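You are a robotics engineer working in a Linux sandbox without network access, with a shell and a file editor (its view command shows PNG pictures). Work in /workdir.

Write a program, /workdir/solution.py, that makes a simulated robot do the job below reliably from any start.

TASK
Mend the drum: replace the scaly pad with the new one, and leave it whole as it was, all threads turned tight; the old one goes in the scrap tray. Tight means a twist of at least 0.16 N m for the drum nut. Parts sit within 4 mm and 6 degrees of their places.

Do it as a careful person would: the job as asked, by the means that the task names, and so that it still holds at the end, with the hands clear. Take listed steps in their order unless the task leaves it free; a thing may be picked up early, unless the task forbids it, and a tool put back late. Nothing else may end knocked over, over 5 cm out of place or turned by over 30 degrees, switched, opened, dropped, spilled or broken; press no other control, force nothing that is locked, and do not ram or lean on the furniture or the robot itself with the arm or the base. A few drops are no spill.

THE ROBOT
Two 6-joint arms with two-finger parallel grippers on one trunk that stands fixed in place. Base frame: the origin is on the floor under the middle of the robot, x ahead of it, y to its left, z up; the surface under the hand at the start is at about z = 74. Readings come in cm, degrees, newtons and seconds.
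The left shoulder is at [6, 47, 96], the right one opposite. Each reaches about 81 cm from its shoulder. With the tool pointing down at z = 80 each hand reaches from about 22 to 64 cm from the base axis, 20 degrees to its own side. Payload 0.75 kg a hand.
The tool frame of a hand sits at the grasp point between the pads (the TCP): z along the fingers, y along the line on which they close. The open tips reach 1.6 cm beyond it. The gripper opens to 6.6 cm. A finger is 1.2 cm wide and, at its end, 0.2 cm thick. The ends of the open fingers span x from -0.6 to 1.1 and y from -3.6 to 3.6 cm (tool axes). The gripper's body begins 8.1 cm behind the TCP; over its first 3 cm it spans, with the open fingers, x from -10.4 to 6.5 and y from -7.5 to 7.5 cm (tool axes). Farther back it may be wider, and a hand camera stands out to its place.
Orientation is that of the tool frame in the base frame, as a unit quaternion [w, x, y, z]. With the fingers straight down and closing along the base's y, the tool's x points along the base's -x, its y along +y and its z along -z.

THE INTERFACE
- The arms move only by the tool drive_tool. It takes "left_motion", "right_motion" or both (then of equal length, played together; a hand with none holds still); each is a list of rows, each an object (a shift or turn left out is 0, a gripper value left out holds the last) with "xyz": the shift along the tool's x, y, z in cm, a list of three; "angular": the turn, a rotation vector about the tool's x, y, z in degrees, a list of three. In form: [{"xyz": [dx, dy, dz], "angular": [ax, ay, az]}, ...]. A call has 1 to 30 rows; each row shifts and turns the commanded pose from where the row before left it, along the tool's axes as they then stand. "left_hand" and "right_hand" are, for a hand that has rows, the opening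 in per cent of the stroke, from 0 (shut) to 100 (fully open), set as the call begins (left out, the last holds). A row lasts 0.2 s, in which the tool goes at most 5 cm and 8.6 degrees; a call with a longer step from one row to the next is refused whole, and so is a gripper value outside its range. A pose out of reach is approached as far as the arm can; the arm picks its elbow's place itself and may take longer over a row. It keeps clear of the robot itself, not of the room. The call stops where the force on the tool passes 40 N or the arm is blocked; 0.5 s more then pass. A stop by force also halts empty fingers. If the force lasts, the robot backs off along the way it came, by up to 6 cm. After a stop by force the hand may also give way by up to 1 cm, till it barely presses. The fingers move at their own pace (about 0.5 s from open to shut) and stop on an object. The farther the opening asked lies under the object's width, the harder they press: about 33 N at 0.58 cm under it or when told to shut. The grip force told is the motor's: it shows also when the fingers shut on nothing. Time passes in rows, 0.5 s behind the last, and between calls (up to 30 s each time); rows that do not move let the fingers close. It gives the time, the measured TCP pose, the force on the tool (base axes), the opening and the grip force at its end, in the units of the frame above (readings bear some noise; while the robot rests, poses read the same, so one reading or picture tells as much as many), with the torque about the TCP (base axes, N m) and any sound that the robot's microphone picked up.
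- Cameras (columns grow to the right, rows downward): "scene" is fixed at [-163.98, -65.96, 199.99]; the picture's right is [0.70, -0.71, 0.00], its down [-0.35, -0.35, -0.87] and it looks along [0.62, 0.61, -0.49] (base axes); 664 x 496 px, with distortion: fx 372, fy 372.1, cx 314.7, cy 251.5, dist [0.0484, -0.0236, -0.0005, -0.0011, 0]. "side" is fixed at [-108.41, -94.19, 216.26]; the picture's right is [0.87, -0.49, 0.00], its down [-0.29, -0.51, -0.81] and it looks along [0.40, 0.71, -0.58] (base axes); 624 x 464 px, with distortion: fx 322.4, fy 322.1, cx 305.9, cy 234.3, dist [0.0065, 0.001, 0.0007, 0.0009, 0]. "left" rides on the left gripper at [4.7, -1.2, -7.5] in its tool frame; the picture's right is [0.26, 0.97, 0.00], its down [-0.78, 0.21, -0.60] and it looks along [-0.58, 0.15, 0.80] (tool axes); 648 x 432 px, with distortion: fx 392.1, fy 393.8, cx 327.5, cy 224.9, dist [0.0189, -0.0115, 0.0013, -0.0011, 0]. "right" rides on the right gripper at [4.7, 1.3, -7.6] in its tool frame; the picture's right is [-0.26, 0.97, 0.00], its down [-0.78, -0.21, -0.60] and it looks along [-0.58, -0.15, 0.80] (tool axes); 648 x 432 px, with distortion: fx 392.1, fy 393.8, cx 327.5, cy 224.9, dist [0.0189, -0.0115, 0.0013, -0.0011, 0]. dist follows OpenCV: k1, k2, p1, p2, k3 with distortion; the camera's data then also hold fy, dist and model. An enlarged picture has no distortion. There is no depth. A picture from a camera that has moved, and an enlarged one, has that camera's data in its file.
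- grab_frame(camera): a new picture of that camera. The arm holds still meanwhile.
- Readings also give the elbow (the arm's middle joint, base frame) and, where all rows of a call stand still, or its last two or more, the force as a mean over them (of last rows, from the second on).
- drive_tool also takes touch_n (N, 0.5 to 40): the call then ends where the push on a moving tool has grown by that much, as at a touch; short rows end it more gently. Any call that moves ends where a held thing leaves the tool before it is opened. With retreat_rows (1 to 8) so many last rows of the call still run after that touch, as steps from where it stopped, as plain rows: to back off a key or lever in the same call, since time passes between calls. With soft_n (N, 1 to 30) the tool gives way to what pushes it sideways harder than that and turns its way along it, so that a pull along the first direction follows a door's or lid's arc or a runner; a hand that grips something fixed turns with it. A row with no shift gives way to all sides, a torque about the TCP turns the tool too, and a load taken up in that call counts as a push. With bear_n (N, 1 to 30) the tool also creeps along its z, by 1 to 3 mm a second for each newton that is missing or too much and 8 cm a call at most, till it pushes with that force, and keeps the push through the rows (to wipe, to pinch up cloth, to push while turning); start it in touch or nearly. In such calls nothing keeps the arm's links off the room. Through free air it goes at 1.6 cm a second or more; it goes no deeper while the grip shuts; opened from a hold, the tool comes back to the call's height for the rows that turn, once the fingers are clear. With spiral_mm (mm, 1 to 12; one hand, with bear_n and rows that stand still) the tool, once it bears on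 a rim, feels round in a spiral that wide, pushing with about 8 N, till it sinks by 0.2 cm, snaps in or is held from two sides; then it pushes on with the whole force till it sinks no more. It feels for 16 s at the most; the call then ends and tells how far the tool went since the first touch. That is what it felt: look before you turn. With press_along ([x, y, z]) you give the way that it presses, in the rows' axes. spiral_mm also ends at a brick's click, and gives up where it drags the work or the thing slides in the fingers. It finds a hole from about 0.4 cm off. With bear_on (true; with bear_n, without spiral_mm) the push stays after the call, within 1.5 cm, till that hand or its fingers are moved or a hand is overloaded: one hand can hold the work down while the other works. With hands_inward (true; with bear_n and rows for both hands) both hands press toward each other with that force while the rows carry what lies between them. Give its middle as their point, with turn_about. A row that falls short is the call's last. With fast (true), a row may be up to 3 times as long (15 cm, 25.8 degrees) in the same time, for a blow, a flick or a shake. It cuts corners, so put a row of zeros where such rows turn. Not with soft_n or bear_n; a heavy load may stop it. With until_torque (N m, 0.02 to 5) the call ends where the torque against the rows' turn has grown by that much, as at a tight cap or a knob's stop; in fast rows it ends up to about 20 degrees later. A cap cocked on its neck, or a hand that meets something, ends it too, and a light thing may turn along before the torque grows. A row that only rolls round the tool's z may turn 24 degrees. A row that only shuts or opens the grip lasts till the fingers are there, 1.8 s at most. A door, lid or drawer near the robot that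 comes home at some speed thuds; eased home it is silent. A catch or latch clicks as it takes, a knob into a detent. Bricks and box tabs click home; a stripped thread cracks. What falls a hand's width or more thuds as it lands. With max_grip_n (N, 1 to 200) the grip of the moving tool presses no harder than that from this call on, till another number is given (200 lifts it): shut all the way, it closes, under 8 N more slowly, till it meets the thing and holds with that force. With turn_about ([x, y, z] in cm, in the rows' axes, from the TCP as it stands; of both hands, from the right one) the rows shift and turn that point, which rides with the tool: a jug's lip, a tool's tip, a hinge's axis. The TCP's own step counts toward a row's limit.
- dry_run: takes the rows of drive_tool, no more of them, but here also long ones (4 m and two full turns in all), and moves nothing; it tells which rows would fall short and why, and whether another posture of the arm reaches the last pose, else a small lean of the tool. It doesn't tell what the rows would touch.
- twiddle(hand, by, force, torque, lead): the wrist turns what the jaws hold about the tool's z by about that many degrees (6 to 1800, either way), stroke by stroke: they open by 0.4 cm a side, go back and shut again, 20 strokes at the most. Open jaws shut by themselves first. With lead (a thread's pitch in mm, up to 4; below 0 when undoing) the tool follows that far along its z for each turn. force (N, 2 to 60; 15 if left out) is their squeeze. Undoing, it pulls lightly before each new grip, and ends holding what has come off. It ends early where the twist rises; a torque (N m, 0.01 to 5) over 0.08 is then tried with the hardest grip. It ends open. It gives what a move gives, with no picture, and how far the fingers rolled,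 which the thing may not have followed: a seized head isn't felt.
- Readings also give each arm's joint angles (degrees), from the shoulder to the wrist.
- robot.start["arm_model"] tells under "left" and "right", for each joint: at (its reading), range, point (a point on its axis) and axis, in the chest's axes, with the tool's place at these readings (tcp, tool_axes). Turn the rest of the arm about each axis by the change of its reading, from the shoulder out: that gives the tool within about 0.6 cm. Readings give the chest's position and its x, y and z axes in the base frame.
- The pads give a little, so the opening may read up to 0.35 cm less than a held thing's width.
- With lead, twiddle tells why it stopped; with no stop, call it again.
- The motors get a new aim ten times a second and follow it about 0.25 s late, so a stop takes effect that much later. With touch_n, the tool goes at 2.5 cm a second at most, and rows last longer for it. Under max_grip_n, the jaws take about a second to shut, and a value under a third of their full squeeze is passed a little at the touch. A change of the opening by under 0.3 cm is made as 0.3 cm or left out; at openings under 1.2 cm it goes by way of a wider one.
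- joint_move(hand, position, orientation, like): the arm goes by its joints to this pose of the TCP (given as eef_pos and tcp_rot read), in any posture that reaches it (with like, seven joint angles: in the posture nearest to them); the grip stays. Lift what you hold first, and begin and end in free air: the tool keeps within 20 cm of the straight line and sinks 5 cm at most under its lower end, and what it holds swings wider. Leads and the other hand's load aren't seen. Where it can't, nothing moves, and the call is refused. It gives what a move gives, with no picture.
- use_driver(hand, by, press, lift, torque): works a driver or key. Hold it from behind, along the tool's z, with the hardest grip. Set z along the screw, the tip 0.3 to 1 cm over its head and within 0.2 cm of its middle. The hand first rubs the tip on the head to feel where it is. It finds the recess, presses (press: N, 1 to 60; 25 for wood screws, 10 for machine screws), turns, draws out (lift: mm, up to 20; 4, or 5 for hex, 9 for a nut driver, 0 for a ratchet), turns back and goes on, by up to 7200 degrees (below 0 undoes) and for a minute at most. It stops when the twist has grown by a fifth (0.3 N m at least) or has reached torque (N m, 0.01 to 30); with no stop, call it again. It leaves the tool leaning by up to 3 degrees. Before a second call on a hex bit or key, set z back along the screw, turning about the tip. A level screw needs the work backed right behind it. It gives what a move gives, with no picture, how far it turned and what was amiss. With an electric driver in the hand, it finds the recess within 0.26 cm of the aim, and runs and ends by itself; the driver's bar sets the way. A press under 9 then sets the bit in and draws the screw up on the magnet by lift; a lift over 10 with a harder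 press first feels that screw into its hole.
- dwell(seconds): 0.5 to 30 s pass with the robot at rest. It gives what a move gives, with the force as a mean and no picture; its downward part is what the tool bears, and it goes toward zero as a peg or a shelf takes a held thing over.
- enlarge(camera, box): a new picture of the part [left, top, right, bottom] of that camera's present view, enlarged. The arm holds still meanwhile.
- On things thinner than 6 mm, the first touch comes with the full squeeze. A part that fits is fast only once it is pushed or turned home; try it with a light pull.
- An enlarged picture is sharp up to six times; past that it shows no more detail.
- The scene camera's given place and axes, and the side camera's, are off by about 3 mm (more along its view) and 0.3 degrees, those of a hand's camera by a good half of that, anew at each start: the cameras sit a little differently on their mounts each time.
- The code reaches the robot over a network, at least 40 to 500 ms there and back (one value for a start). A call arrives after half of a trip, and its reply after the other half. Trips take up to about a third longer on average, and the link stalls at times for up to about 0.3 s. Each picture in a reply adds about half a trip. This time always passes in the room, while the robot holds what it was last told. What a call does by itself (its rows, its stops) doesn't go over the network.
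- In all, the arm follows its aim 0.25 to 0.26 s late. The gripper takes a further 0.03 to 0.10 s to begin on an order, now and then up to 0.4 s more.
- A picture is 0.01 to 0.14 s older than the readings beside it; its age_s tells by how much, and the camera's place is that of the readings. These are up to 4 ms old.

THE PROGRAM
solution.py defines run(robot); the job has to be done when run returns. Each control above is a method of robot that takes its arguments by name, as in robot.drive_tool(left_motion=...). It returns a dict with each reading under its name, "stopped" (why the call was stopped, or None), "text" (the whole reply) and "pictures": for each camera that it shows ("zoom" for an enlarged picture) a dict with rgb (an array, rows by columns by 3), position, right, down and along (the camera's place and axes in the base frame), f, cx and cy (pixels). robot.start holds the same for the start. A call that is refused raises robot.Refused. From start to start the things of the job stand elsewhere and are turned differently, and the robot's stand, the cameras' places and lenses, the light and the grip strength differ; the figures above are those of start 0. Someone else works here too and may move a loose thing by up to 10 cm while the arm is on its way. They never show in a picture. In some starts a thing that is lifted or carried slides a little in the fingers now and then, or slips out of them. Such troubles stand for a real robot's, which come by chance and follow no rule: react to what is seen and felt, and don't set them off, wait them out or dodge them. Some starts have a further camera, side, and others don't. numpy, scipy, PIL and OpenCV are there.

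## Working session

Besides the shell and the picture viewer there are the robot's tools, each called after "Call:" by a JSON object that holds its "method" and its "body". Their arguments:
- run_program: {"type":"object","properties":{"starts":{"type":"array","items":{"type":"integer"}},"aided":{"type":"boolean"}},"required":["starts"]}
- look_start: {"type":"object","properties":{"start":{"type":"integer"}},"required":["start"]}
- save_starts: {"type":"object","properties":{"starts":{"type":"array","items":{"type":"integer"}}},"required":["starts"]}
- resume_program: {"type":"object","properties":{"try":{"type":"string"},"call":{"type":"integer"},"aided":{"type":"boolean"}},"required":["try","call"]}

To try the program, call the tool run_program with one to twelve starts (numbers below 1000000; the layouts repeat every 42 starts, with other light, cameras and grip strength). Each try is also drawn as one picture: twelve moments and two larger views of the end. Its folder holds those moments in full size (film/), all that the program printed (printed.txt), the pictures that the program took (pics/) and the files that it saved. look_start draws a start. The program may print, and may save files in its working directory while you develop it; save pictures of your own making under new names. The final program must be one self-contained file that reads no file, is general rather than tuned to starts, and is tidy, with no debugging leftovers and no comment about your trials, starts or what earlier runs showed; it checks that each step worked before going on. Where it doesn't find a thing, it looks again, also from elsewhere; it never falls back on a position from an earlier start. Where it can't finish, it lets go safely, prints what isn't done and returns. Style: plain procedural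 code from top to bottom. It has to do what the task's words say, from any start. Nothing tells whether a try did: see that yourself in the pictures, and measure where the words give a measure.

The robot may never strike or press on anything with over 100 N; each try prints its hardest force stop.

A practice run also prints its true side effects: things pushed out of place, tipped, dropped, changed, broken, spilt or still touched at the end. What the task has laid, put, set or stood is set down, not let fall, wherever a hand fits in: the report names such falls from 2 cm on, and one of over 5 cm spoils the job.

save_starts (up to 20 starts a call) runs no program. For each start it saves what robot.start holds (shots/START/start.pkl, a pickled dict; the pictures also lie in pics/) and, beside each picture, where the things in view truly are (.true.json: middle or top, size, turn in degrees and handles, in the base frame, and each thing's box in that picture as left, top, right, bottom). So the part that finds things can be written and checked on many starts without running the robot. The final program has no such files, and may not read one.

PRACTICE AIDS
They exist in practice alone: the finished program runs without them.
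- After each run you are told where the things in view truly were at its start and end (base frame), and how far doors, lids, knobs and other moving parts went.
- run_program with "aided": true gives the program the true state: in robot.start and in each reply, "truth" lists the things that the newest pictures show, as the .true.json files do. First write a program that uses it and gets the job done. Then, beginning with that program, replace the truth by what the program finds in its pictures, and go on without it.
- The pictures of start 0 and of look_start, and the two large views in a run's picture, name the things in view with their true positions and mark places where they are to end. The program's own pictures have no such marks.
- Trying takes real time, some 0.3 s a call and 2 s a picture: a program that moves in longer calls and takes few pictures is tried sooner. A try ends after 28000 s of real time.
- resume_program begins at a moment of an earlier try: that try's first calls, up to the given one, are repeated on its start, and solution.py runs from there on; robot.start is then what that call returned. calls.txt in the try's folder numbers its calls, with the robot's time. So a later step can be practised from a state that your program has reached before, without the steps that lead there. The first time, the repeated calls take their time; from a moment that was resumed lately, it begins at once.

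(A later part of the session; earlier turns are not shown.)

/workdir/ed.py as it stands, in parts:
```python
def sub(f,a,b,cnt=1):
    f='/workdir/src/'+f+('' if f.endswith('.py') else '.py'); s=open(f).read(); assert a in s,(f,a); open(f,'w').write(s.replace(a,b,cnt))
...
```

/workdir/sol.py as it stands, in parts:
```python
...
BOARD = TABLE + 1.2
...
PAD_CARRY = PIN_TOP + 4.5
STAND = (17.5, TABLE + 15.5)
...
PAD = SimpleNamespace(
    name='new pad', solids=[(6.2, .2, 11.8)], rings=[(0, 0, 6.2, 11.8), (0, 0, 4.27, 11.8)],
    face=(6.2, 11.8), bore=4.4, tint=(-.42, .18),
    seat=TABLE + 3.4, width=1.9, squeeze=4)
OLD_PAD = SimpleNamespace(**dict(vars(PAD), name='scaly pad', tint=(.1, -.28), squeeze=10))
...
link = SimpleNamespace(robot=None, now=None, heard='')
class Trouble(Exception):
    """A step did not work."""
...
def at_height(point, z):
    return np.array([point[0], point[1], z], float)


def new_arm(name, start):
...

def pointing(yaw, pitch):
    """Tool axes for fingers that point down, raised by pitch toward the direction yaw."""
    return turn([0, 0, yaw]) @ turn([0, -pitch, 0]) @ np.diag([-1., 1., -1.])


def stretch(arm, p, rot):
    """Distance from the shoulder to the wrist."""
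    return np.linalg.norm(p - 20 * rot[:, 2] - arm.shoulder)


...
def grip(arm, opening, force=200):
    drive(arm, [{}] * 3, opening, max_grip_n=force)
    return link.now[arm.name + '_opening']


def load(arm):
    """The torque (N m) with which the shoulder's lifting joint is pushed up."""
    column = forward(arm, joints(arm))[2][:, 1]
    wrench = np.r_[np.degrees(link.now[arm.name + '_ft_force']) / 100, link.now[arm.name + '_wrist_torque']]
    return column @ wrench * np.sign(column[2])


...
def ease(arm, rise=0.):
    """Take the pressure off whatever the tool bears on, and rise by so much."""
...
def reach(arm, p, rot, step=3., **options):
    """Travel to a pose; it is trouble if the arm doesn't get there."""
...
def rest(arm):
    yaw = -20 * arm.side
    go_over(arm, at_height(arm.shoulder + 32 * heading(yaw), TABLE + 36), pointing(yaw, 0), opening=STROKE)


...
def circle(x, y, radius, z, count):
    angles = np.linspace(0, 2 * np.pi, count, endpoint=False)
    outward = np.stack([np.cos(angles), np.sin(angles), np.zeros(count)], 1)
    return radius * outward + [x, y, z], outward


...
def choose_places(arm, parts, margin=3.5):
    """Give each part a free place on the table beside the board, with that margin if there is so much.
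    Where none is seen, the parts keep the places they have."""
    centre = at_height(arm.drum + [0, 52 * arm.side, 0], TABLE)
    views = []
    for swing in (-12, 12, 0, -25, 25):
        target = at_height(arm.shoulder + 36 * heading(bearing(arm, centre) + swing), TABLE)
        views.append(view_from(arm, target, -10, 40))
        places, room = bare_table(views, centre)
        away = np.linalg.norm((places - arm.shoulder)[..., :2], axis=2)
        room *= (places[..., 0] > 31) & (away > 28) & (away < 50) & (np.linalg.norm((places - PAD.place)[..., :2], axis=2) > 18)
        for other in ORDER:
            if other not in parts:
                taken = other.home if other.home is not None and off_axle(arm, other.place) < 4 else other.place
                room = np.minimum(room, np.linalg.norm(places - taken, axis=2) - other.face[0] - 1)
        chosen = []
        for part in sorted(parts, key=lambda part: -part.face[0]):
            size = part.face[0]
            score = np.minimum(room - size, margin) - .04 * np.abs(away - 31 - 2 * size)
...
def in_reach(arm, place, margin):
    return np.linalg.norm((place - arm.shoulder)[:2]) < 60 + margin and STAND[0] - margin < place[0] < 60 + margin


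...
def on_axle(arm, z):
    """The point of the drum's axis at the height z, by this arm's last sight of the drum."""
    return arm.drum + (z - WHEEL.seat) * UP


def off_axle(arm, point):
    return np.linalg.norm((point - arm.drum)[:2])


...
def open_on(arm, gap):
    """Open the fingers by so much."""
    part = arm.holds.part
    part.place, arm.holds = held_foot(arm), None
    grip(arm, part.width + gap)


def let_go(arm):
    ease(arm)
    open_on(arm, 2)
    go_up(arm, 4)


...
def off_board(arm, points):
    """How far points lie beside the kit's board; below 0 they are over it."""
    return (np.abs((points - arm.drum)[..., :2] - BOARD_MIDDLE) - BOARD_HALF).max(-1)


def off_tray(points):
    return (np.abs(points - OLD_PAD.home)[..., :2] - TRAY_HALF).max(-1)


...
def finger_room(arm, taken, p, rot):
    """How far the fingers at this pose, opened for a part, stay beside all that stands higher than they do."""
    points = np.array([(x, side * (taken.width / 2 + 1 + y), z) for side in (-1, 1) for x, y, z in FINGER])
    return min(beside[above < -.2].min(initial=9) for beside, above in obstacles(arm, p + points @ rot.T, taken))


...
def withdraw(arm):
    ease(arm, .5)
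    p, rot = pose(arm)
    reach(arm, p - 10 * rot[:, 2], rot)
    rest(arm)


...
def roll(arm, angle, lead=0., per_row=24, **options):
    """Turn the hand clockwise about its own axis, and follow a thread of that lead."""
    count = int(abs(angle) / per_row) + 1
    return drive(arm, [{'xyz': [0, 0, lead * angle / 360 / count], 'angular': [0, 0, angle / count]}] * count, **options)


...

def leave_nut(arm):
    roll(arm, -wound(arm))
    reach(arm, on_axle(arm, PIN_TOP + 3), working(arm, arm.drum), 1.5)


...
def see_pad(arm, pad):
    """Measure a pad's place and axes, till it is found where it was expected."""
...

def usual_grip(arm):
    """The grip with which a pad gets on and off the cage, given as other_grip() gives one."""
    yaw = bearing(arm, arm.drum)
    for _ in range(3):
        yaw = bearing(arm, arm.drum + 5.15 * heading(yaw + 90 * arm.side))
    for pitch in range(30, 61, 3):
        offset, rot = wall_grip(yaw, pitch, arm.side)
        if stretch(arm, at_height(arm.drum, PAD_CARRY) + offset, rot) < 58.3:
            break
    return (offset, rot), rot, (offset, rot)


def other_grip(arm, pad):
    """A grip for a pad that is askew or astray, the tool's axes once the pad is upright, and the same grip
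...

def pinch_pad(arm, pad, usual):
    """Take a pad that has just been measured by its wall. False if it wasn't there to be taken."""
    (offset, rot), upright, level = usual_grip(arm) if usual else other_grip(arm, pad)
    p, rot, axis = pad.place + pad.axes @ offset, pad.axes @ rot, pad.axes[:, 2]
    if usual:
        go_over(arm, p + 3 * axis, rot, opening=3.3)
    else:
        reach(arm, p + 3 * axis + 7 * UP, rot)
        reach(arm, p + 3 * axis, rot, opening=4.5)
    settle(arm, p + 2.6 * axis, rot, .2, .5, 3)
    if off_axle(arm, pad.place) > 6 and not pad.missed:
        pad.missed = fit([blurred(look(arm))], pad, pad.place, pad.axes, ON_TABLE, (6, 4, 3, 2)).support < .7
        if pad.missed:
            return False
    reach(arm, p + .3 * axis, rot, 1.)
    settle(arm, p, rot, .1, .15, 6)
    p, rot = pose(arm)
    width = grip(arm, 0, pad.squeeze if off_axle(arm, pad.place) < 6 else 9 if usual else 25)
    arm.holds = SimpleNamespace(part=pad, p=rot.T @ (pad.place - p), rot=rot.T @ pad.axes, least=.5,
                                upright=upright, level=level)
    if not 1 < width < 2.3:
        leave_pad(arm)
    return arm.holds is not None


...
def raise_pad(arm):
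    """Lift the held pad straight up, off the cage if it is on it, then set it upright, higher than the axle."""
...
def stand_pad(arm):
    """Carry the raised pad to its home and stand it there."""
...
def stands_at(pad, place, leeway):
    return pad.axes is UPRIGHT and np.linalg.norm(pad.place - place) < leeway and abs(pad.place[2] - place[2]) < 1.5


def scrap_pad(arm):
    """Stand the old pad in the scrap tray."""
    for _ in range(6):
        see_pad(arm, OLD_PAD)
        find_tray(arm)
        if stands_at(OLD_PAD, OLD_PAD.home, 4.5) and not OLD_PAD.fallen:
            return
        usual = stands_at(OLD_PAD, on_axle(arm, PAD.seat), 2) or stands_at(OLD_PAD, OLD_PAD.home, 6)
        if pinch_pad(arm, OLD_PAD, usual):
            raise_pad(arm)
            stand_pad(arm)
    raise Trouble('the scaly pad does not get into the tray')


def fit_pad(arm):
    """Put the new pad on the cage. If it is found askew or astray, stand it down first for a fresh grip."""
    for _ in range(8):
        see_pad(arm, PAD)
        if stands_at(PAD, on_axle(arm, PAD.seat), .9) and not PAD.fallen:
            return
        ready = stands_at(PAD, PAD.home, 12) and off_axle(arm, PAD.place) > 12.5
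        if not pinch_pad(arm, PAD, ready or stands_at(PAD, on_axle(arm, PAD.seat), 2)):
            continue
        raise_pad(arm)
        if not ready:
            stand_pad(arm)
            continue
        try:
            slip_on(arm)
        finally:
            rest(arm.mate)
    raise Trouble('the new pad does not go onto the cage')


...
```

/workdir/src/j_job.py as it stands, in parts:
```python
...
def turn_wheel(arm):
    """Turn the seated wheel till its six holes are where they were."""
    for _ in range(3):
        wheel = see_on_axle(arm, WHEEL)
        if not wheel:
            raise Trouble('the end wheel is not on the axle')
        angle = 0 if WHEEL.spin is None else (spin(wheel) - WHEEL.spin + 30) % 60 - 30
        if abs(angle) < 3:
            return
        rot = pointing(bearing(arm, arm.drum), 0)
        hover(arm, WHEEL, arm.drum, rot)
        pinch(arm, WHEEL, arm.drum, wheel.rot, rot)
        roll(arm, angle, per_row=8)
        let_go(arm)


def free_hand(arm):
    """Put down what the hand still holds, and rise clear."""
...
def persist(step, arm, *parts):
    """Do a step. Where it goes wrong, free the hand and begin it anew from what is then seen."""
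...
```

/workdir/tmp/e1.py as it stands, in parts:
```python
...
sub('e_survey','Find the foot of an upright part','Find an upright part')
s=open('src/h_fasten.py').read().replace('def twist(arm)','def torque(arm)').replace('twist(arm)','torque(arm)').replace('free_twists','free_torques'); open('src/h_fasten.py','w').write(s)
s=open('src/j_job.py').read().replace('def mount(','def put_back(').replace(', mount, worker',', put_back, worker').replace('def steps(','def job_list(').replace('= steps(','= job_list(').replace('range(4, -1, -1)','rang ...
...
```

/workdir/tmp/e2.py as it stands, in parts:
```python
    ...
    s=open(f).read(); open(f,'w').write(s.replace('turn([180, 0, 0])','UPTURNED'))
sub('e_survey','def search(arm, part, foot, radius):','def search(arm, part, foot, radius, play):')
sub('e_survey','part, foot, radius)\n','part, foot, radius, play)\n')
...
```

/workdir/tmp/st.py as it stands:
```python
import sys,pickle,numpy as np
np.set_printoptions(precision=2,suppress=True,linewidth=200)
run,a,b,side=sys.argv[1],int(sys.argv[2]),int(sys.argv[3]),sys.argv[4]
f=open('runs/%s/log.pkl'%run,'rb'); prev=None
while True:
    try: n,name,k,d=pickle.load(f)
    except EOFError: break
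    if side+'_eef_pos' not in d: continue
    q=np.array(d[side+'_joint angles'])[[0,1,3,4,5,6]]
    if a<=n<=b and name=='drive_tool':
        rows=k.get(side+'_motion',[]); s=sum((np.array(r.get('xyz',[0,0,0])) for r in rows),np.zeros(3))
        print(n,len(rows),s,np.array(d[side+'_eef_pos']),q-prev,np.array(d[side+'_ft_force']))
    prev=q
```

```bash
cd /workdir && sed -n 396,475p runs/081_start124/notes.txt | cut -c1-190; grep -n "492  666" runs/081_start124/notes.txt | head
```

```text
 334  456.2   travel [left,[52.54 23.37 94.08],M,1.00] -> True (1) miss [-0.16  0.08 -0.18] [ 0.4 -0.2 -0.2]
 335  460.0   travel [left,[ 52.54  23.37 112.13],M,1.50] -> True (1) miss [-0.08 -0.09 -0.09] [ 0.1  0.4 -0.6]
 335  460.0  raise_pad  -> None (2) 
 335  460.0  > slip_on [left]
 336  463.8   travel [left,[ 51.11  -6.8  112.12],M,2.00] -> True (1) miss [ 0.   -0.37 -0.49] [0.9 0.2 0.2]
 337  465.6   travel [left,[ 51.11  -6.8  103.72],M,1.50] -> True (1) miss [ 0.21  0.01 -0.3 ] [ 0.6 -0.1  0. ]
 337  465.6   > see_hanging [left]
 338  467.4    travel [right,[ 30.65 -21.62 115.89],M,3.00] -> True (1) miss [-0.01  0.2   0.05] [-0.8 -0.2  0.4]
 339  467.4   see_hanging  -> [0.06,4.10] (2) 
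 340  469.7   travel [left,[ 51.11  -6.8  101.1 ],M,1.00] -> True (1) miss [-0.08 -0.03  0.08] [-0.4 -0.  -0.4]
 341  471.1   settle [left,[ 51.11  -6.8  100.1 ],M,0.10,0.30,8,2.20] -> None (1) miss [0.03 0.09 0.22] [-0.1  0.2  0.1]
 347  477.6   dive [left,2.00] -> False (6) [51.41 -6.69 99.15] load 3.6
 352  483.6   ease [left] -> None (5) [51.22 -6.61 99.09] load -0.5
 353  484.8   grip [left,1.60,3] -> 1.59 (1) 2.20
 353  484.8   > slide [left,[51.11 -6.8  90.  ],M]
 354  486.2    travel [left,[51.11 -6.8  97.96],M,0.70] -> True (1) miss [ 0.19 -0.06  1.15] [-0.9 -0.6  0.2]
 356  488.9    settle [left,[51.11 -6.8  97.96],M,0.15,0.50,2] -> None (2) miss [ 0.2  -0.02  0.85] [-0.8 -0.6  0.3]
 356  488.9   slide  -> False (3) 
 357  490.1   grip [left,0,4] -> 1.70 (1) 5.50
 357  490.1  x slip_on Trouble('the new pad catches on the cage')
 358  491.9  travel [right,[ 36.05 -36.05 110.  ],M,3.00] -> True (1) miss [ 0.12 -0.01 -0.75] [-0.2  1.  -0.3]
 358  491.9 x fit_pad Trouble('the new pad catches on the cage')
 358  491.9 > free_hand [left]
 358  491.9  > raise_pad [left]
 358  491.9   > slide [left,[ 51.39  -6.71 101.63],M]
 359  493.3    travel [left,[51.39 -6.71 99.63],M,0.70] -> True (1) miss [-0.27 -0.08 -0.7 ] [ 1.3  0.9 -0. ]
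 361  496.3    settle [left,[51.39 -6.71 99.63],M,0.15,0.50,2] -> None (2) miss [-0.22 -0.2  -0.49] [ 0.6  0.3 -0.2]
 362  497.7    travel [left,[ 51.39  -6.71 100.63],M,0.70] -> True (1) miss [ 0.08  0.04 -0.31] [-0.1  0.1  0.2]
 362  497.7    settle [left,[ 51.39  -6.71 100.63],M,0.15,0.50,2] -> None (0) miss [ 0.08  0.04 -0.31] [-0.1  0.1  0.2]
 363  498.7    travel [left,[ 51.39  -6.71 101.63],M,0.70] -> True (1) miss [ 0.08  0.06 -0.06] [0.  0.  0.1]
 363  498.7    settle [left,[ 51.39  -6.71 101.63],M,0.15,0.50,2] -> None (0) miss [ 0.08  0.06 -0.06] [0.  0.  0.1]
 363  498.7   slide  -> True (5) 
 364  501.5   travel [left,[ 51.39  -6.71 112.3 ],M,1.00] -> True (1) miss [-0.07  0.04  0.41] [-0.3 -0.5 -0.3]
 365  502.3   travel [left,[ 51.39  -6.71 112.3 ],M,1.50] -> True (1) miss [-0.04  0.09  0.  ] [0.1 0.1 0.1]
 365  502.3  raise_pad  -> None (7) 
 365  502.3  > stand_pad [left]
 366  505.9   travel [left,[ 51.96  22.65 112.3 ],M,2.00] -> True (1) miss [-0.15  0.21  0.01] [-0.8  0.2  0.3]
 367  505.9    !! ['heard: thud', 'stopped in row 6 (left hand): the held thing left the tool; the commanded pose is now the measured one']
 367  507.8   x travel Trouble('the new pad slipped out of the fingers')
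 367  507.8  x stand_pad Trouble('the new pad slipped out of the fingers')
 367  507.8 x free_hand Trouble('the new pad slipped out of the fingers')
 367  507.8 > free_hand [left]
 368  508.6  travel [left,[ 51.86  22.67 102.  ],M,2.00] -> True (1) miss [-0.03 -0.04 -0.13] [ 0.   0.3 -0. ]
 368  508.6 free_hand  -> None (1) 
 368  508.6 > fit_pad [left]
 368  508.6  > see_pad [left,new pad]
 369  511.1   travel [left,[ 38.14  22.47 112.14],M,3.00] -> True (1) miss [0.   0.02 0.1 ] [ 0.2 -0.4  0.2]
 370  511.1   locate_pad [_,new pad] -> <[49.01 18.57 75.11] t[0.1 0. ] seen 1.00 sup 1.00> (0) new pad [48.5, 17.9, 81.2] t0
 370  511.1  see_pad  -> None (2) 
 370  511.1  > pinch_pad [left,new pad,True]
 371  514.0   travel [left,[ 52.64  22.25 102.  ],M,3.00] -> True (1) miss [-0.11  0.01 -0.35] [ 0.4  0.5 -0.5]
 372  515.7   travel [left,[52.64 22.25 90.14],M,3.00] -> True (1) miss [ 0.   -0.15  0.23] [-0.2  0.   0.6]
 373  516.9   settle [left,[52.64 22.25 89.74],M,0.20,0.50,3] -> None (1) miss [-0.1  -0.09 -0.02] [ 0.  -0.1 -0.4]
 375  518.3   travel [left,[52.64 22.25 87.44],M,1.00] -> True (1) miss [ 0.14 -0.    0.09] [-0.5  0.1  0.3]
 377  520.5   settle [left,[52.64 22.25 87.14],M,0.10,0.15,6] -> None (2) miss [0.07 0.07 0.05] [ 0.1  0.2 -0.2]
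 378  522.8   grip [left,0,9] -> 1.89 (1) 5.60
 378  522.8  pinch_pad  -> True (8) 
 378  522.8  > raise_pad [left]
 379  525.6   travel [left,[52.74 22.19 94.27],M,1.00] -> True (1) miss [ 0.1   0.11 -0.23] [0.4 0.5 0.4]
 380  528.8   travel [left,[ 52.74  22.19 112.13],M,1.50] -> True (1) miss [-0.19 -0.08 -0.13] [-0.   0.1 -0.3]
 380  528.8  raise_pad  -> None (2) 
 380  528.8  > slip_on [left]
 381  532.4   travel [left,[ 51.11  -6.8  112.12],M,2.00] -> True (1) miss [ 0.02 -0.05 -0.58] [1.  0.  0.2]
 382  534.2   travel [left,[ 51.11  -6.8  103.72],M,1.50] -> True (1) miss [ 0.16 -0.02 -0.59] [ 0.6  0.1 -0.2]
 382  534.2   > see_hanging [left]
 383  536.1    travel [right,[ 30.65 -21.62 115.55],M,3.00] -> True (1) miss [-0.47  0.14  0.18] [-0.2 -0.5  0.1]
 384  536.1   see_hanging  -> [0.20,5.43] (2) 
 385  538.2   travel [left,[ 51.11  -6.8  101.37],M,1.00] -> True (1) miss [-0.04 -0.04  0.19] [ 0.1 -0.1  0.1]
 389  543.4   settle [left,[ 51.11  -6.8  100.37],M,0.10,0.30,8,2.20] -> None (4) miss [ 0.03  0.07 -0.  ] [0.4 0.1 0.2]
 398  552.5   dive [left,2.00] -> False (9) [51.42 -6.74 99.89] load 2.5
 399  553.8   ease [left] -> None (1) [51.54 -6.65 99.77] load -0.2
 400  555.0   grip [left,1.60,3] -> 1.55 (1) 0.70
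 400  555.0   > slide [left,[51.11 -6.8  90.27],M]
 401  557.0    travel [left,[51.11 -6.8  98.39],M,0.70] -> True (1) miss [-0.13 -0.03 -0.7 ] [ 0.3  0.4 -0.3]
 403  560.0    settle [left,[51.11 -6.8  98.39],M,0.15,0.50,2] -> None (2) miss [0.18 0.17 0.17] [-0.6  0.2 -0.1]
 404  561.6    travel [left,[51.11 -6.8  97.04],M,0.70] -> True (1) miss [0.04 0.14 0.47] [-0.3  0.   0.4]
 404  561.6    settle [left,[51.11 -6.8  97.04],M,0.15,0.50,2] -> None (0) miss [0.04 0.14 0.47] [-0.3  0.   0.4]
 405  562.8    travel [left,[51.11 -6.8  95.68],M,0.70] -> True (1) miss [0.05 0.   0.02] [ 0.2 -0.2  0. ]
 405  562.8    settle [left,[51.11 -6.8  95.68],M,0.15,0.50,2] -> None (0) miss [0.05 0.   0.02] [ 0.2 -0.2  0. ]
 406  563.8    travel [left,[51.11 -6.8  94.33],M,0.70] -> True (1) miss [ 0.03 -0.    0.17] [ 0.1 -0.3 -0. ]
575: 492  666.3   travel [right,[ 47.67 -10.25 100.65],M,3.00] -> True (1) miss [-0.29 -0.34 -1.63] [-1.5  1.5 -0.2]
576: 492  666.3  x see_on_axle OutOfReach('the right arm could not get to [ 48. -10. 101.]')
577: 492  666.3 x turn_wheel OutOfReach('the right arm could not get to [ 48. -10. 101.]')
578: 492  666.3 > free_hand [right]
```

```bash
cd /workdir && sed -n 566,582p runs/081_start124/notes.txt | cut -c1-170; python3 tmp/st.py 081_start124 488 495 right; sed -n '408,430p' runs/080_start222/calls.txt | tr '\n' ';'; echo;  sed -n '84,112p' runs/080_start222/calls.txt | tr '\n' ';'; echo; sed -n '470,482p' runs/080_start222/calls.txt | tr '\n' ';'; tail -2 runs/080_start222/calls.txt; grep -h "!!" runs/0[6-8]*/notes.txt | grep -v "heard: [a-z, ]*'\]" | sed 's/^.*!!//; s/row [0-9]*/row N/g; s/[0-9.]* cm/X cm/g; s/[0-9.]* degrees/X deg/g' | cut -c1-150 | sort | uniq -c | sort -rn | head
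```

```text
 487  660.0  pinch  -> None (7) 
 488  661.0  roll [right,13.91] -> True (1) j5 12 twist 0.04 load 0.1 [ 47.8  -10.27  92.02]
 488  661.0  > let_go [right]
 488  661.0   ease [right] -> None (0) [ 47.8  -10.27  92.02] load 0.1
 489  662.4   grip [right,4.25] -> 4.25 (1) 0.00
 490  664.0   travel [right,[ 47.78 -10.17  96.04],M,1.00] -> True (1) miss [-0.11 -0.08 -0.45] [-0.5  0.5  0.1]
 490  664.0  let_go  -> None (2) 
 490  664.0  > see_on_axle [right,end wheel]
 491  665.1   travel [right,[ 47.67 -10.25 100.65],M,3.00] -> True (1) miss [-0.69 -0.58 -4.32] [-4.1  4.8 -0.2]
 492  666.3   travel [right,[ 47.67 -10.25 100.65],M,3.00] -> True (1) miss [-0.29 -0.34 -1.63] [-1.5  1.5 -0.2]
 492  666.3  x see_on_axle OutOfReach('the right arm could not get to [ 48. -10. 101.]')
 492  666.3 x turn_wheel OutOfReach('the right arm could not get to [ 48. -10. 101.]')
 492  666.3 > free_hand [right]
 493  667.7  grip [right,5.25] -> 5.25 (1) 0.00
 494  669.0  travel [right,[ 47.22 -10.74 102.  ],M,2.00] -> True (1) miss [-0.62 -0.52  1.03] [ 2.3 -2.5  0.1]
 494  669.0 free_hand  -> None (2) 
 494  669.0 > turn_wheel [right]
488 2 [0. 0. 0.] [ 47.25 -11.57  92.05] [ 0.   0.   0.   0.  -0.2 13.7] [0.2 0.2 0.1]
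489 3 [0. 0. 0.] [ 47.23 -11.46  92.08] [ 0.   0.   0.1  0.1 -0.2  0.2] [ 2.6  2.3 -0.5]
490 4 [ 0.19 -0.06 -2.76] [ 47.12 -11.54  95.64] [ 0.   1.  -8.7  0.   8.5  0. ] [-6.6 -6.1 -2.6]
491 2 [ 0.96 -0.2  -0.96] [ 46.43 -12.09  96.52] [  0.    9.4 -19.3   0.1  16.2   0.2] [-4.3 -2.7 -0.9]
492 2 [ 0.34 -0.11 -3.  ] [ 46.81 -11.86  99.12] [ 0.  -2.2 -1.3 -0.3 -0.8 -0.1] [ 4.   2.9 -0.3]
493 3 [0. 0. 0.] [ 46.66 -12.01  98.52] [ 0.  -1.7  4.7  0.  -2.1  0.1] [ 0.3 -0.1 -2.2]
494 2 [ 1.1  -0.29 -4.18] [ 46.04 -12.52 103.07] [ 0.  -4.  -1.7  0.1  2.2 -0.1] [ 0.2 -0.2 -0.6]
495 3 [-1.04 -0.12  3.11] [ 46.96 -11.68 100.3 ] [  0.  -12.9  29.4   0.1 -26.1 -13.5] [6.2 5.4 1.9]
408 544.1 s drive_tool;409 545.8 s drive_tool;410 546.7 s drive_tool;411 547.9 s drive_tool;412 549.0 s drive_tool;413 550.6 s drive_tool;414 551.5 s drive_tool;415 552.5 s drive_tool;416 553.5 s drive_tool;417 554.4 s drive_tool;418 556.0 s drive_tool;419 557.7 s drive_tool;420 559.4 s drive_tool;421 560.8 s drive_tool;422 562.2 s drive_tool;423 563.1 s drive_tool;424 564.1 s drive_tool;425 565.4 s drive_tool;426 567.2 s drive_tool;427 568.2 s drive_tool;428 569.4 s drive_tool;429 570.2 s drive_tool;430 571.9 s drive_tool;
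84 100.4 s drive_tool;85 101.4 s drive_tool;86 102.4 s drive_tool;87 103.3 s drive_tool;88 104.7 s drive_tool;89 106.0 s drive_tool;90 108.2 s drive_tool;91 109.6 s drive_tool;92 109.6 s grab_frame;93 111.2 s drive_tool;94 111.3 s grab_frame;95 116.0 s drive_tool;96 116.0 s grab_frame;97 117.1 s drive_tool;98 117.2 s grab_frame;99 118.9 s drive_tool;100 119.9 s drive_tool;101 122.0 s drive_tool;102 123.2 s drive_tool;103 124.2 s drive_tool;104 125.3 s drive_tool;105 126.5 s drive_tool;106 127.8 s drive_tool;107 131.1 s drive_tool;108 133.1 s drive_tool;109 136.2 s drive_tool;110 137.4 s drive_tool;111 138.7 s drive_tool;112 142.0 s drive_tool;
470 620.5 s drive_tool;471 621.7 s drive_tool;472 622.6 s drive_tool;473 623.8 s drive_tool;474 624.8 s drive_tool;475 625.7 s drive_tool;476 627.1 s drive_tool;477 628.0 s drive_tool;478 629.0 s drive_tool;479 629.9 s drive_tool;480 631.0 s drive_tool;481 631.9 s drive_tool;482 632.9 s drive_tool;863 1061.2 s drive_tool
864 1064.2 s drive_tool
     72  ['right hand out of reach, approached as far as the arm can: row N (row N: joint 3, 5 at its end (1 is at the shoulder); short by X cm and X deg)']
     35  ['stopped in row N (left hand): the held thing left the tool; the commanded pose is now the measured one']
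     23  ['stopped in row N (right hand): the held thing left the tool; the commanded pose is now the measured one']
     18  ['heard: thud', 'stopped in row N (left hand): the held thing left the tool; the commanded pose is now the measured one']
     17  ["right hand out of reach, approached as far as the arm can: row N (row N: the arm can't take that pose from this posture; short by X cm and X deg)"]
     17  ["left hand out of reach, approached as far as the arm can: row N (row N: the arm would meet the robot's body; short by X cm and X deg)"]
     14  ['heard: thud', 'stopped in row N (right hand): the held thing left the tool; the commanded pose is now the measured one']
      8  ["right hand out of reach, approached as far as the arm can: row N (row N: the arm would meet the robot's body; short by X cm and X deg)"]
      7  ['stopped in row N (left hand): the torque grew by the amount asked; the commanded pose is now the measured one']
      4  ['stopped in row N (right hand): the force on the tool passed its limit at 40 N (the readings are from after the stop); the commanded pose is now the
```

```bash
cd /workdir && awk '{d=$2-p; p=$2; if ($1>=340 && $1<=460) printf "%s%s(%.1f) ", $1, ($4=="drive_tool"?"":"*"), d}' runs/080_start222/calls.txt; echo; grep -n "grab\|enlarge" runs/080_start222/calls.txt | awk '{print $1}' | cut -d: -f1 | tr '\n' ' '; echo; python3 - <<'E'
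import json,glob
for f in sorted(glob.glob('/workdir/runs/080_start222/pics/4[0-8]*.json')):
    d=json.load(open(f)); print(f[-16:], d.get('position'), {k:d[k] for k in d if k in('clock','time','age_s')})
E
grep -h "!!" runs/0[6-8]*/notes.txt | grep "stopped" | grep -v "left the tool\|torque grew" | cut -c1-200; grep -l "stopped on its way" runs/0[3-8]*/printed.txt
```

```text
340(0.9) 341(1.2) 342(1.1) 343(1.5) 344(1.2) 345(0.9) 346(1.0) 347(0.9) 348(1.1) 349(3.6) 350(1.2) 351(3.4) 352(2.7) 353(1.8) 354(1.2) 355(0.9) 356(1.0) 357(0.9) 358(1.0) 359(0.9) 360(1.0) 361(1.0) 362(0.9) 363(1.0) 364(1.3) 365(1.8) 366(1.1) 367(0.8) 368(2.0) 369*(0.0) 370(1.3) 371*(0.0) 372(1.0) 373*(0.1) 374(1.4) 375*(0.0) 376(1.3) 377*(0.0) 378(1.6) 379*(0.1) 380(1.6) 381(1.4) 382*(0.0) 383(2.1) 384(1.4) 385(1.1) 386(1.2) 387*(0.0) 388(1.3) 389(1.1) 390(2.2) 391(2.6) 392(3.0) 393(2.6) 394(1.7) 395(2.8) 396*(0.1) 397(2.7) 398(1.4) 399(1.1) 400(1.0) 401(0.9) 402(1.0) 403(0.9) 404(1.0) 405(1.0) 406(0.9) 407(1.0) 408(1.4) 409(1.7) 410(0.9) 411(1.2) 412(1.1) 413(1.6) 414(0.9) 415(1.0) 416(1.0) 417(0.9) 418(1.6) 419(1.7) 420(1.7) 421(1.4) 422(1.4) 423(0.9) 424(1.0) 425(1.3) 426(1.8) 427(1.0) 428(1.2) 429(0.8) 430(1.7) 431*(0.1) 432(4.1) 433(1.8) 434*(0.0) 435(1.9) 436*(0.1) 437(1.6) 438(1.2) 439(1.1) 440(1.2) 441(1.1) 442(1.2) 443(1.2) 444(1.1) 445(1.4) 446(1.5) 447*(0.1) 448(2.0) 449(4.2) 450*(0.1) 451(1.2) 452(1.1) 453(1.2) 454(1.2) 455(1.1) 456(1.2) 457(1.3) 458(1.1) 459(1.2) 460(1.0) 
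1 2 6 8 10 12 14 16 19 21 23 25 27 29 32 34 36 65 77 92 94 96 98 176 189 193 196 201 203 205 208 210 211 213 214 216 217 219 222 228 232 251 253 255 268 271 287 289 291 307 310 327 329 369 371 373 375 377 379 382 387 396 431 434 436 447 450 533 535 548 551 553 564 567 601 605 610 615 618 648 650 652 784 787 789 800 803 862 
s/413_right.json [26.76, -27.66, 120.26] {'age_s': 0.042}
s/415_right.json [27.39, -26.17, 117.03] {'age_s': 0.04}
s/417_right.json [27.18, -31.12, 117.13] {'age_s': 0.021}
s/419_right.json [28.1, -20.56, 116.56] {'age_s': 0.042}
s/421_right.json [34.42, -24.84, 116.93] {'age_s': 0.044}
s/423_right.json [20.98, -27.72, 117.02] {'age_s': 0.044}
cs/426_left.json [30.72, 27.75, 119.17] {'age_s': 0.025}
cs/432_left.json [42.01, 31.81, 94.1] {'age_s': 0.026}
s/441_right.json [22.33, -15.83, 121.23] {'age_s': 0.048}
cs/478_left.json [27.52, 15.35, 121.09] {'age_s': 0.025}
cs/481_left.json [38.97, 51.19, 91.7] {'age_s': 0.045}
cs/483_left.json [44.09, 52.56, 85.61] {'age_s': 0.055}
 241  384.3     !! ['stopped in row 2 (right hand): the force on the tool passed its limit at 43 N (the readings are from after the stop); the commanded pose is now the measured one']
 274  431.9     !! ['stopped in row 2 (right hand): the force on the tool passed its limit at 42 N (the readings are from after the stop); the commanded pose is now the measured one']
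 307  480.1     !! ['stopped in row 2 (right hand): the force on the tool passed its limit at 44 N (the readings are from after the stop); the commanded pose is now the measured one']
 342  530.6     !! ['stopped in row 1 (right hand): the force on the tool passed its limit at 40 N (the readings are from after the stop); the commanded pose is now the measured one']
 407  626.3     !! ['stopped in row 1 (right hand): the force on the tool passed its limit at 41 N (the readings are from after the stop); the commanded pose is now the measured one']
 441  674.8     !! ['stopped in row 2 (right hand): the force on the tool passed its limit at 42 N (the readings are from after the stop); the commanded pose is now the measured one']
 475  723.7     !! ['stopped in row 2 (right hand): the force on the tool passed its limit at 40 N (the readings are from after the stop); the commanded pose is now the measured one']
 430  574.8     !! ['stopped in row 1 (right hand): the force on the tool passed its limit at 40 N (the readings are from after the stop); the commanded pose is now the measured one']
 951 1236.1    !! ['stopped in row 1 (right hand): the force on the tool passed its limit at 40 N (the readings are from after the stop); the commanded pose is now the measured one']
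 353  533.5    !! ['stopped in row 21 (right hand): the arm was blocked; the commanded pose is now the measured one']
 744 1073.0     !! ['stopped in row 1 (left hand): the force on the tool passed its limit at 40 N (the readings are from after the stop); the commanded pose is now the measured one']
runs/044_start33/printed.txt
runs/056_start1/printed.txt
runs/067_start160/printed.txt
runs/080_start222/printed.txt
```

```bash
cd /workdir && grep -n -B6 -A6 "arm was blocked" runs/067_start160/notes.txt | cut -c1-170 | head -30; cat > solution.py <<'E'
def run(robot):
    print(robot.start['text'][:900])
E
```

```text
419- 345  516.3   travel [right,[ 50.64 -17.95 102.  ],M,3.00] -> True (1) miss [-0.47 -0.09 -2.97] [ 0.  -3.5 -1.3]
420- 346  517.3   travel [right,[ 50.64 -17.95 102.  ],M,3.00] -> True (1) miss [-0.29 -0.34 -1.49] [ 1.8 -4.8 -1.4]
421- 347  521.5   travel [right,[ 26.21 -29.69 109.09],M,3.00] -> True (1) miss [ 9.88 24.42 -3.24] [-20.5  69.  -68.4]
422- 348  525.4   travel [right,[ 26.21 -29.69 109.09],M,3.00] -> True (1) miss [ 9.91 23.94 -2.39] [-22.6  71.2 -68.7]
423- 350  529.3   travel [right,[ 25.91 -34.84 109.09],M,3.00] -> True (1) miss [16.98 21.87  0.41] [-11.4  82.4 -65.6]
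424- 351  533.5   travel [right,[ 25.91 -34.84 109.09],M,3.00] -> True (1) miss [16.83 22.21  0.38] [-11.9  82.6 -65.8]
425: 353  533.5    !! ['stopped in row 21 (right hand): the arm was blocked; the commanded pose is now the measured one']
426- 353  539.2   travel [right,[ 26.7  -24.15 109.09],M,3.00] -> False (1) miss [12.79 13.99  3.21] [ 9.  -3.5 -3.3]
427- 353  539.2  x find_tray Trouble('the right arm was stopped on its way to [ 27. -24. 109.]')
428- 353  539.2 x scrap_pad Trouble('the right arm was stopped on its way to [ 27. -24. 109.]')
429- 353  539.2 > free_hand [right]
430- 354  540.4  grip [right,7.58] -> 6.58 (1) 0.10
431- 355  541.2  travel [right,[ 39.49 -10.16 112.3 ],M,2.00] -> True (1) miss [-0.01  0.    0.  ] [-0.  0.  0.]
```

Call:
{"method": "resume_program", "body": {"try": "080_start222", "call": 427}}

```text
start 222: the program ran to its end; ended at 568 s after 0 calls; force stops 0; side effects: none; picture: runs/082_start222/film.png
truly, at the start (base frame, cm): new pad middle [44.6, 23.4, 81.2], turned 95.0 degrees; end wheel middle [41.5, 4.0, 90.0], turned -90.0 degrees; thrust collar middle [41.5, 4.0, 91.9], turned -90.0 degrees; drum nut middle [41.5, 4.0, 93.1], turned -90.0 degrees; axle bush middle [41.5, 4.0, 95.0], turned -90.0 degrees; scaly pad middle [41.5, 4.0, 83.4], turned -90.0 degrees; scrap top [41.0, -22.5, 75.6], turned -90.0 degrees; drum cage middle [41.5, 4.0, 85.5], turned -90.0 degrees; drum kit board middle [37.0, 4.0, 75.5], turned -90.0 degrees; scrap tray middle [41.0, -22.5, 76.9], turned -90.0 degrees
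truly, at the end (base frame, cm): new pad middle [41.4, 3.9, 83.4], turned 96.0 degrees; end wheel middle [49.3, 55.1, 75.4], turned -26.0 degrees; thrust collar middle [33.7, 63.1, 74.5], turned 27.0 degrees; drum nut middle [38.3, 48.0, 74.7], turned 70.0 degrees; axle bush middle [36.3, 55.1, 74.9], turned -25.0 degrees; scaly pad middle [41.8, -22.5, 81.6], turned -93.0 degrees; scrap top [41.0, -22.5, 75.6], turned -90.0 degrees; drum cage middle [41.5, 4.0, 85.5], turned -88.0 degrees; drum kit board middle [37.0, 4.0, 75.5], turned -90.0 degrees; scrap tray middle [41.0, -22.5, 76.9], turned -90.0 degrees
clock: 568.2
left_eef_pos: [43.99, 9.33, 99.44]
left_tcp_rot: [0.246, 0.388, 0.885, -0.08]
left_ft_force: [1.9, -1.0, -1.0]
left_wrist_torque: [-0.01, 0.02, -0.02]
left_opening: 3.3
left_grip_force: 0.1
left_joint angles: [45.4, 16.5, 0.0, 85.7, -2.4, 48.0, -0.9]
left_elbow: [16.01, 36.91, 123.11]
right_eef_pos: [28.72, -13.66, 115.98]
right_tcp_rot: [0.18, -0.411, 0.89, 0.081]
right_ft_force: [0.1, 1.2, 0.3]
right_wrist_torque: [-0.02, 0.02, 0.03]
right_opening: 6.6
right_grip_force: 0.2
right_joint angles: [57.4, -4.2, 0.0, 78.6, -3.3, 83.0, 7.5]
right_elbow: [7.99, -43.82, 126.39]
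left joints allow a turn about the tool's z of: [170.0, -170.0]
chest position: [0.0, -0.0, 96.01]
chest axes: [[1.0, 0.0, 0.0], [0.0, 1.0, 0.0], [0.0, 0.0, 1.0]]
```

Call:
{"method": "resume_program", "body": {"try": "080_start222", "call": 428}}

```text
start 222: the program ran to its end; ended at 569 s after 0 calls; force stops 0; side effects: none; picture: runs/083_start222/film.png
truly, at the start (base frame, cm): new pad middle [44.6, 23.4, 81.2], turned 95.0 degrees; end wheel middle [41.5, 4.0, 90.0], turned -90.0 degrees; thrust collar middle [41.5, 4.0, 91.9], turned -90.0 degrees; drum nut middle [41.5, 4.0, 93.1], turned -90.0 degrees; axle bush middle [41.5, 4.0, 95.0], turned -90.0 degrees; scaly pad middle [41.5, 4.0, 83.4], turned -90.0 degrees; scrap top [41.0, -22.5, 75.6], turned -90.0 degrees; drum cage middle [41.5, 4.0, 85.5], turned -90.0 degrees; drum kit board middle [37.0, 4.0, 75.5], turned -90.0 degrees; scrap tray middle [41.0, -22.5, 76.9], turned -90.0 degrees
truly, at the end (base frame, cm): new pad middle [41.4, 3.9, 83.4], turned 96.0 degrees; end wheel middle [49.3, 55.1, 75.4], turned -26.0 degrees; scaly pad middle [41.8, -22.5, 81.6], turned -93.0 degrees; drum cage middle [41.5, 4.0, 85.5], turned -88.0 degrees; drum kit board middle [37.0, 4.0, 75.5], turned -90.0 degrees; scrap tray middle [41.0, -22.5, 76.9], turned -90.0 degrees
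clock: 569.4
left_eef_pos: [44.1, 9.31, 99.74]
left_tcp_rot: [0.251, 0.386, 0.884, -0.081]
left_ft_force: [3.2, -2.4, 0.1]
left_mean force: [2.46, -2.46, -0.54]
left_wrist_torque: [0.1, 0.03, -0.01]
left_opening: 4.3
left_grip_force: 0.1
left_joint angles: [45.4, 16.2, 0.0, 85.7, -2.6, 47.7, -0.6]
left_elbow: [15.9, 37.01, 123.1]
right_eef_pos: [28.72, -13.66, 115.99]
right_tcp_rot: [0.181, -0.411, 0.89, 0.08]
right_ft_force: [1.1, 0.2, 1.4]
right_mean force: [0.38, 0.74, 0.76]
right_wrist_torque: [-0.06, 0.08, 0.04]
right_opening: 6.6
right_grip_force: 0.2
right_joint angles: [57.4, -4.2, 0.0, 78.6, -3.3, 83.0, 7.5]
right_elbow: [7.99, -43.8, 126.4]
left joints allow a turn about the tool's z of: [170.0, -170.0]
chest position: [0.0, -0.0, 96.01]
chest axes: [[1.0, 0.0, 0.0], [0.0, 1.0, 0.0], [0.0, 0.0, 1.0]]
```

```bash
cd /workdir && cp sol.py solution.py && cat >> solution.py <<'E'


def run(robot):
    link.robot, link.now = robot, robot.start
    print('stopped:', robot.start.get('stopped'))
    right = new_arm('right', robot.start)
    try:
        rest(right)
    except Trouble as t:
        print(t)
    print(link.now['stopped'], link.now['text'][:400], link.now['right_eef_pos'])
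E
```

```text
(no output)
```

Call:
{"method": "resume_program", "body": {"try": "080_start222", "call": 427}}

```text
start 222: the program ran to its end; ended at 571 s after 1 calls; force stops 0; side effects: none; picture: runs/084_start222/film.png
truly, at the start (base frame, cm): new pad middle [44.6, 23.4, 81.2], turned 95.0 degrees; end wheel middle [41.5, 4.0, 90.0], turned -90.0 degrees; thrust collar middle [41.5, 4.0, 91.9], turned -90.0 degrees; drum nut middle [41.5, 4.0, 93.1], turned -90.0 degrees; axle bush middle [41.5, 4.0, 95.0], turned -90.0 degrees; scaly pad middle [41.5, 4.0, 83.4], turned -90.0 degrees; scrap top [41.0, -22.5, 75.6], turned -90.0 degrees; drum cage middle [41.5, 4.0, 85.5], turned -90.0 degrees; drum kit board middle [37.0, 4.0, 75.5], turned -90.0 degrees; scrap tray middle [41.0, -22.5, 76.9], turned -90.0 degrees
truly, at the end (base frame, cm): new pad middle [41.4, 3.9, 83.4], turned 96.0 degrees; end wheel middle [49.3, 55.1, 75.4], turned -26.0 degrees; scaly pad middle [41.8, -22.5, 81.6], turned -93.0 degrees; drum cage middle [41.5, 4.0, 85.5], turned -88.0 degrees; drum kit board middle [37.0, 4.0, 75.5], turned -90.0 degrees; scrap tray middle [41.0, -22.5, 76.9], turned -90.0 degrees
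stopped: None
None clock: 570.6
left_eef_pos: [44.08, 9.41, 99.63]
left_tcp_rot: [0.249, 0.387, 0.884, -0.08]
left_ft_force: [2.5, -1.6, -1.0]
left_wrist_torque: [0.08, 0.04, -0.04]
left_opening: 3.3
left_grip_force: 0.1
left_joint angles: [45.4, 16.3, 0.0, 85.7, -2.7, 48.0, -0.7]
left_elbow: [15.91, 36.91, 123.11]
right_eef_pos: [36.12, -36.08, 109.55]
right_tcp_rot: [-0.005, -0.174, 0.985, 0.004]
right_ft_force: [ [36.12, -36.08, 109.55]
```

```bash
cd /workdir && cat > solution.py <<'E'
def run(robot):
    print(robot.start['stopped'], robot.start['text'][:900])
E
```

```text
(no output)
```

Call:
{"method": "resume_program", "body": {"try": "080_start222", "call": 426}}

```text
start 222: the program ran to its end; ended at 567 s after 0 calls; force stops 0; side effects: none; picture: runs/085_start222/film.png
truly, at the start (base frame, cm): new pad middle [44.6, 23.4, 81.2], turned 95.0 degrees; end wheel middle [41.5, 4.0, 90.0], turned -90.0 degrees; thrust collar middle [41.5, 4.0, 91.9], turned -90.0 degrees; drum nut middle [41.5, 4.0, 93.1], turned -90.0 degrees; axle bush middle [41.5, 4.0, 95.0], turned -90.0 degrees; scaly pad middle [41.5, 4.0, 83.4], turned -90.0 degrees; scrap top [41.0, -22.5, 75.6], turned -90.0 degrees; drum cage middle [41.5, 4.0, 85.5], turned -90.0 degrees; drum kit board middle [37.0, 4.0, 75.5], turned -90.0 degrees; scrap tray middle [41.0, -22.5, 76.9], turned -90.0 degrees
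truly, at the end (base frame, cm): new pad middle [41.4, 3.9, 83.4], turned 96.0 degrees; end wheel middle [49.3, 55.1, 75.4], turned -26.0 degrees; thrust collar middle [33.7, 63.1, 74.5], turned 27.0 degrees; drum nut middle [38.3, 48.0, 74.7], turned 70.0 degrees; axle bush middle [36.3, 55.1, 74.9], turned -25.0 degrees; scaly pad middle [41.8, -22.5, 81.6], turned -93.0 degrees; scrap top [41.0, -22.5, 75.6], turned -90.0 degrees; drum cage middle [41.5, 4.0, 85.5], turned -88.0 degrees; drum kit board middle [37.0, 4.0, 75.5], turned -90.0 degrees; scrap tray middle [41.0, -22.5, 76.9], turned -90.0 degrees
None clock: 567.2
left_eef_pos: [44.27, 8.38, 94.79]
left_tcp_rot: [0.238, 0.393, 0.884, -0.084]
left_ft_force: [0.7, -0.1, -1.8]
left_wrist_torque: [-0.04, -0.03, 0.04]
left_opening: 3.3
left_grip_force: 0.1
left_joint angles: [45.6, 20.9, 0.0, 88.0, -1.6, 42.1, -1.4]
left_elbow: [17.41, 35.41, 121.91]
right_eef_pos: [28.72, -13.66, 115.99]
right_tcp_rot: [0.181, -0.411, 0.89, 0.081]
right_ft_force: [0.2, 1.2, 0.4]
right_wrist_torque: [-0.02, 0.02, 0.03]
right_opening: 6.6
right_grip_force: 0.2
right_joint angles: [57.4, -4.2, 0.0, 78.6, -3.3, 83.0, 7.5]
right_elbow: [7.99, -43.82, 126.39]
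left joints allow a turn about the tool's z of: [170.0, -170.0]
chest position: [0.0, -0.0, 96.01]
chest axes: [[1.0, 0.0, 0.0], [0.0, 1.0, 0.0], [0.0, 0.0, 1.0]]
```

```bash
cd /workdir && cat ed.py && python3 - <<'E'
from ed import *
sub('i_pads','''def usual_grip(arm):
    """The grip with which a pad gets on and off the cage, given as other_grip() gives one."""
''','''def usual_grip(arm, *places):
    """The grip with which an upright pad is carried between these places, given as other_grip() gives one."""
''')
sub('i_pads','''        if stretch(arm, at_height(arm.drum, PAD_CARRY) + offset, rot) < 58.3:
''','''        if all(stretch(arm, at_height(place, PAD_CARRY) + offset, rot) < 58.3 for place in places):
''')
sub('i_pads','''def pinch_pad(arm, pad, usual):
    """Take a pad that has just been measured by its wall. False if it wasn't there to be taken."""
    (offset, rot), upright, level = usual_grip(arm) if usual else other_grip(arm, pad)
''','''def pinch_pad(arm, pad, usual, goal):
    """Take a pad that has just been measured by its wall, to carry it to goal. False if it wasn't there to be taken."""
    (offset, rot), upright, level = usual_grip(arm, pad.place, goal) if usual else other_grip(arm, pad)
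''')
sub('i_pads','''        if pinch_pad(arm, OLD_PAD, usual):
''','''        if pinch_pad(arm, OLD_PAD, usual, OLD_PAD.home):
''')
sub('i_pads','''def fit_pad(arm):
''','''def stands_ready(arm, leeway):
    """Whether the new pad stands near its home, with room for the usual grip."""
    offset, rot = usual_grip(arm, PAD.place)[0]
    room = min(finger_room(arm, PAD, PAD.place + offset, rot), off_axle(arm, PAD.place) - 12.5)
    return stands_at(PAD, PAD.home, leeway) and room > 0


def pass_pad(arm):
    """Stand the new pad on that free place of the board, beside the drum, which both arms reach best."""
    ring = at_height(arm.drum, BOARD) + circle(0, 0, 17.5, 0, 72)[0]
    free = ring[(off_board(arm, ring) < -7) & (off_tray(ring) > 8) & (ring[:, 0] > STAND[0] + 8)]
    PAD.home = min(free, key=lambda place: max(afar(arm, place), afar(arm.mate, place)), default=PAD.home)
    for _ in range(6):
        see_pad(arm, PAD)
        if stands_at(PAD, PAD.home, 2.5) and not PAD.fallen:
            return
        if pinch_pad(arm, PAD, stands_ready(arm, 40), PAD.home):
            raise_pad(arm)
            stand_pad(arm)
    raise Trouble('the new pad does not get within reach of the other arm')


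def fit_pad(arm):
''')
sub('i_pads','''        ready = stands_at(PAD, PAD.home, 12) and off_axle(arm, PAD.place) > 12.5
        if not pinch_pad(arm, PAD, ready or stands_at(PAD, on_axle(arm, PAD.seat), 2)):
''','''        ready = stands_ready(arm, 12)
        if not pinch_pad(arm, PAD, ready or stands_at(PAD, on_axle(arm, PAD.seat), 2), arm.drum):
''')
sub('i_pads','''            rest(arm.mate)
''','''            persist(rest, arm.mate)
''')
sub('h_fasten','''    reach(arm, p - 10 * rot[:, 2], rot)
    rest(arm)
''','''    reach(arm, p - 10 * rot[:, 2], rot)
    persist(rest, arm)
''')
sub('b_arm','''def pointing(yaw, pitch):
''','''def afar(arm, points):
    """The level distance from the shoulder."""
    return np.linalg.norm((points - arm.shoulder)[..., :2], axis=-1)


def pointing(yaw, pitch):
''')
sub('e_survey','''        away = np.linalg.norm((places - arm.shoulder)[..., :2], axis=2)
''','''        away = afar(arm, places)
''')
sub('e_survey','''np.linalg.norm((place - arm.shoulder)[:2]) < 60 + margin''','''afar(arm, place) < 60 + margin''')
sub('j_job','''        roll(arm, angle, per_row=8)
        let_go(arm)
''','''        roll(arm, angle, per_row=8)
        ease(arm)
        open_on(arm, 2)
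        rise_from_axle(arm)
''')
sub('h_fasten','''def leave_nut(arm):
''','''def rise_from_axle(arm):
''')
E
sed -i 's/leave_nut(/rise_from_axle(/' src/*.py; sed -n '/^def prepare/,$p' src/j_job.py
```

```text
def sub(f,a,b,cnt=1):
    f='/workdir/src/'+f+('' if f.endswith('.py') else '.py'); s=open(f).read(); assert a in s,(f,a); open(f,'w').write(s.replace(a,b,cnt))
def between(f,a,b,new):
    f='/workdir/src/'+f+('' if f.endswith('.py') else '.py'); s=open(f).read(); i=s.index(a); j=s.index(b,i) if b else len(s); open(f,'w').write(s[:i]+new+s[j:])
def prepare(left, right):
    """Get both arms ready. Gives the one that is nearer to the drum."""
    for arm in (left, right):
        persist(find_fingers, arm)
    for arm in (left, right):
        persist(rest, arm)
    for arm in (left, right):
        persist(survey, arm)
    worker = min((left, right), key=lambda arm: np.linalg.norm(arm.drum - arm.shoulder))
    for part in ORDER + [OLD_PAD]:
        part.place = on_axle(worker, part.seat)
    return worker


def job_list(left, right, worker):
    """The job in its order: words for each step, the function that does it, the arm, and the part."""
    job = [('take off the ' + part.name, park, worker, part) for part in ORDER[::-1]]
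    job += [('put the scaly pad into the tray', scrap_pad, right), ('fit the new pad', fit_pad, left)]
    for part in ORDER:
        job.append(('put back the ' + part.name, put_back, worker, part))
        if part is WHEEL:
            job.append(('turn the end wheel as it was', turn_wheel, worker))
        if part is NUT:
            job.append(('tighten the drum nut', tighten, worker))
    return job


def run(robot):
    link.robot, link.now = robot, robot.start
    left, right = new_arm('left', robot.start), new_arm('right', robot.start)
    left.mate, right.mate = right, left
    for part in ORDER + [PAD, OLD_PAD]:
        part.fallen, part.missed, part.home, part.spin, part.axes = False, False, None, None, UPRIGHT
    job = job_list(left, right, None)
    try:
        job = job_list(left, right, prepare(left, right))
        while job:
            _, step, arm, *parts = job[0]
            persist(step, arm, *parts)
            job.pop(0)
            if not job or job[0][2] is not arm:
                persist(rest, arm)
    except Trouble as trouble:
        print('Stopped, as %s.' % trouble)
        for arm in (left, right):
            recover(arm)
    print('Not done: ' + '; '.join(words for words, *_ in job) if job else 'The drum is mended.')
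```

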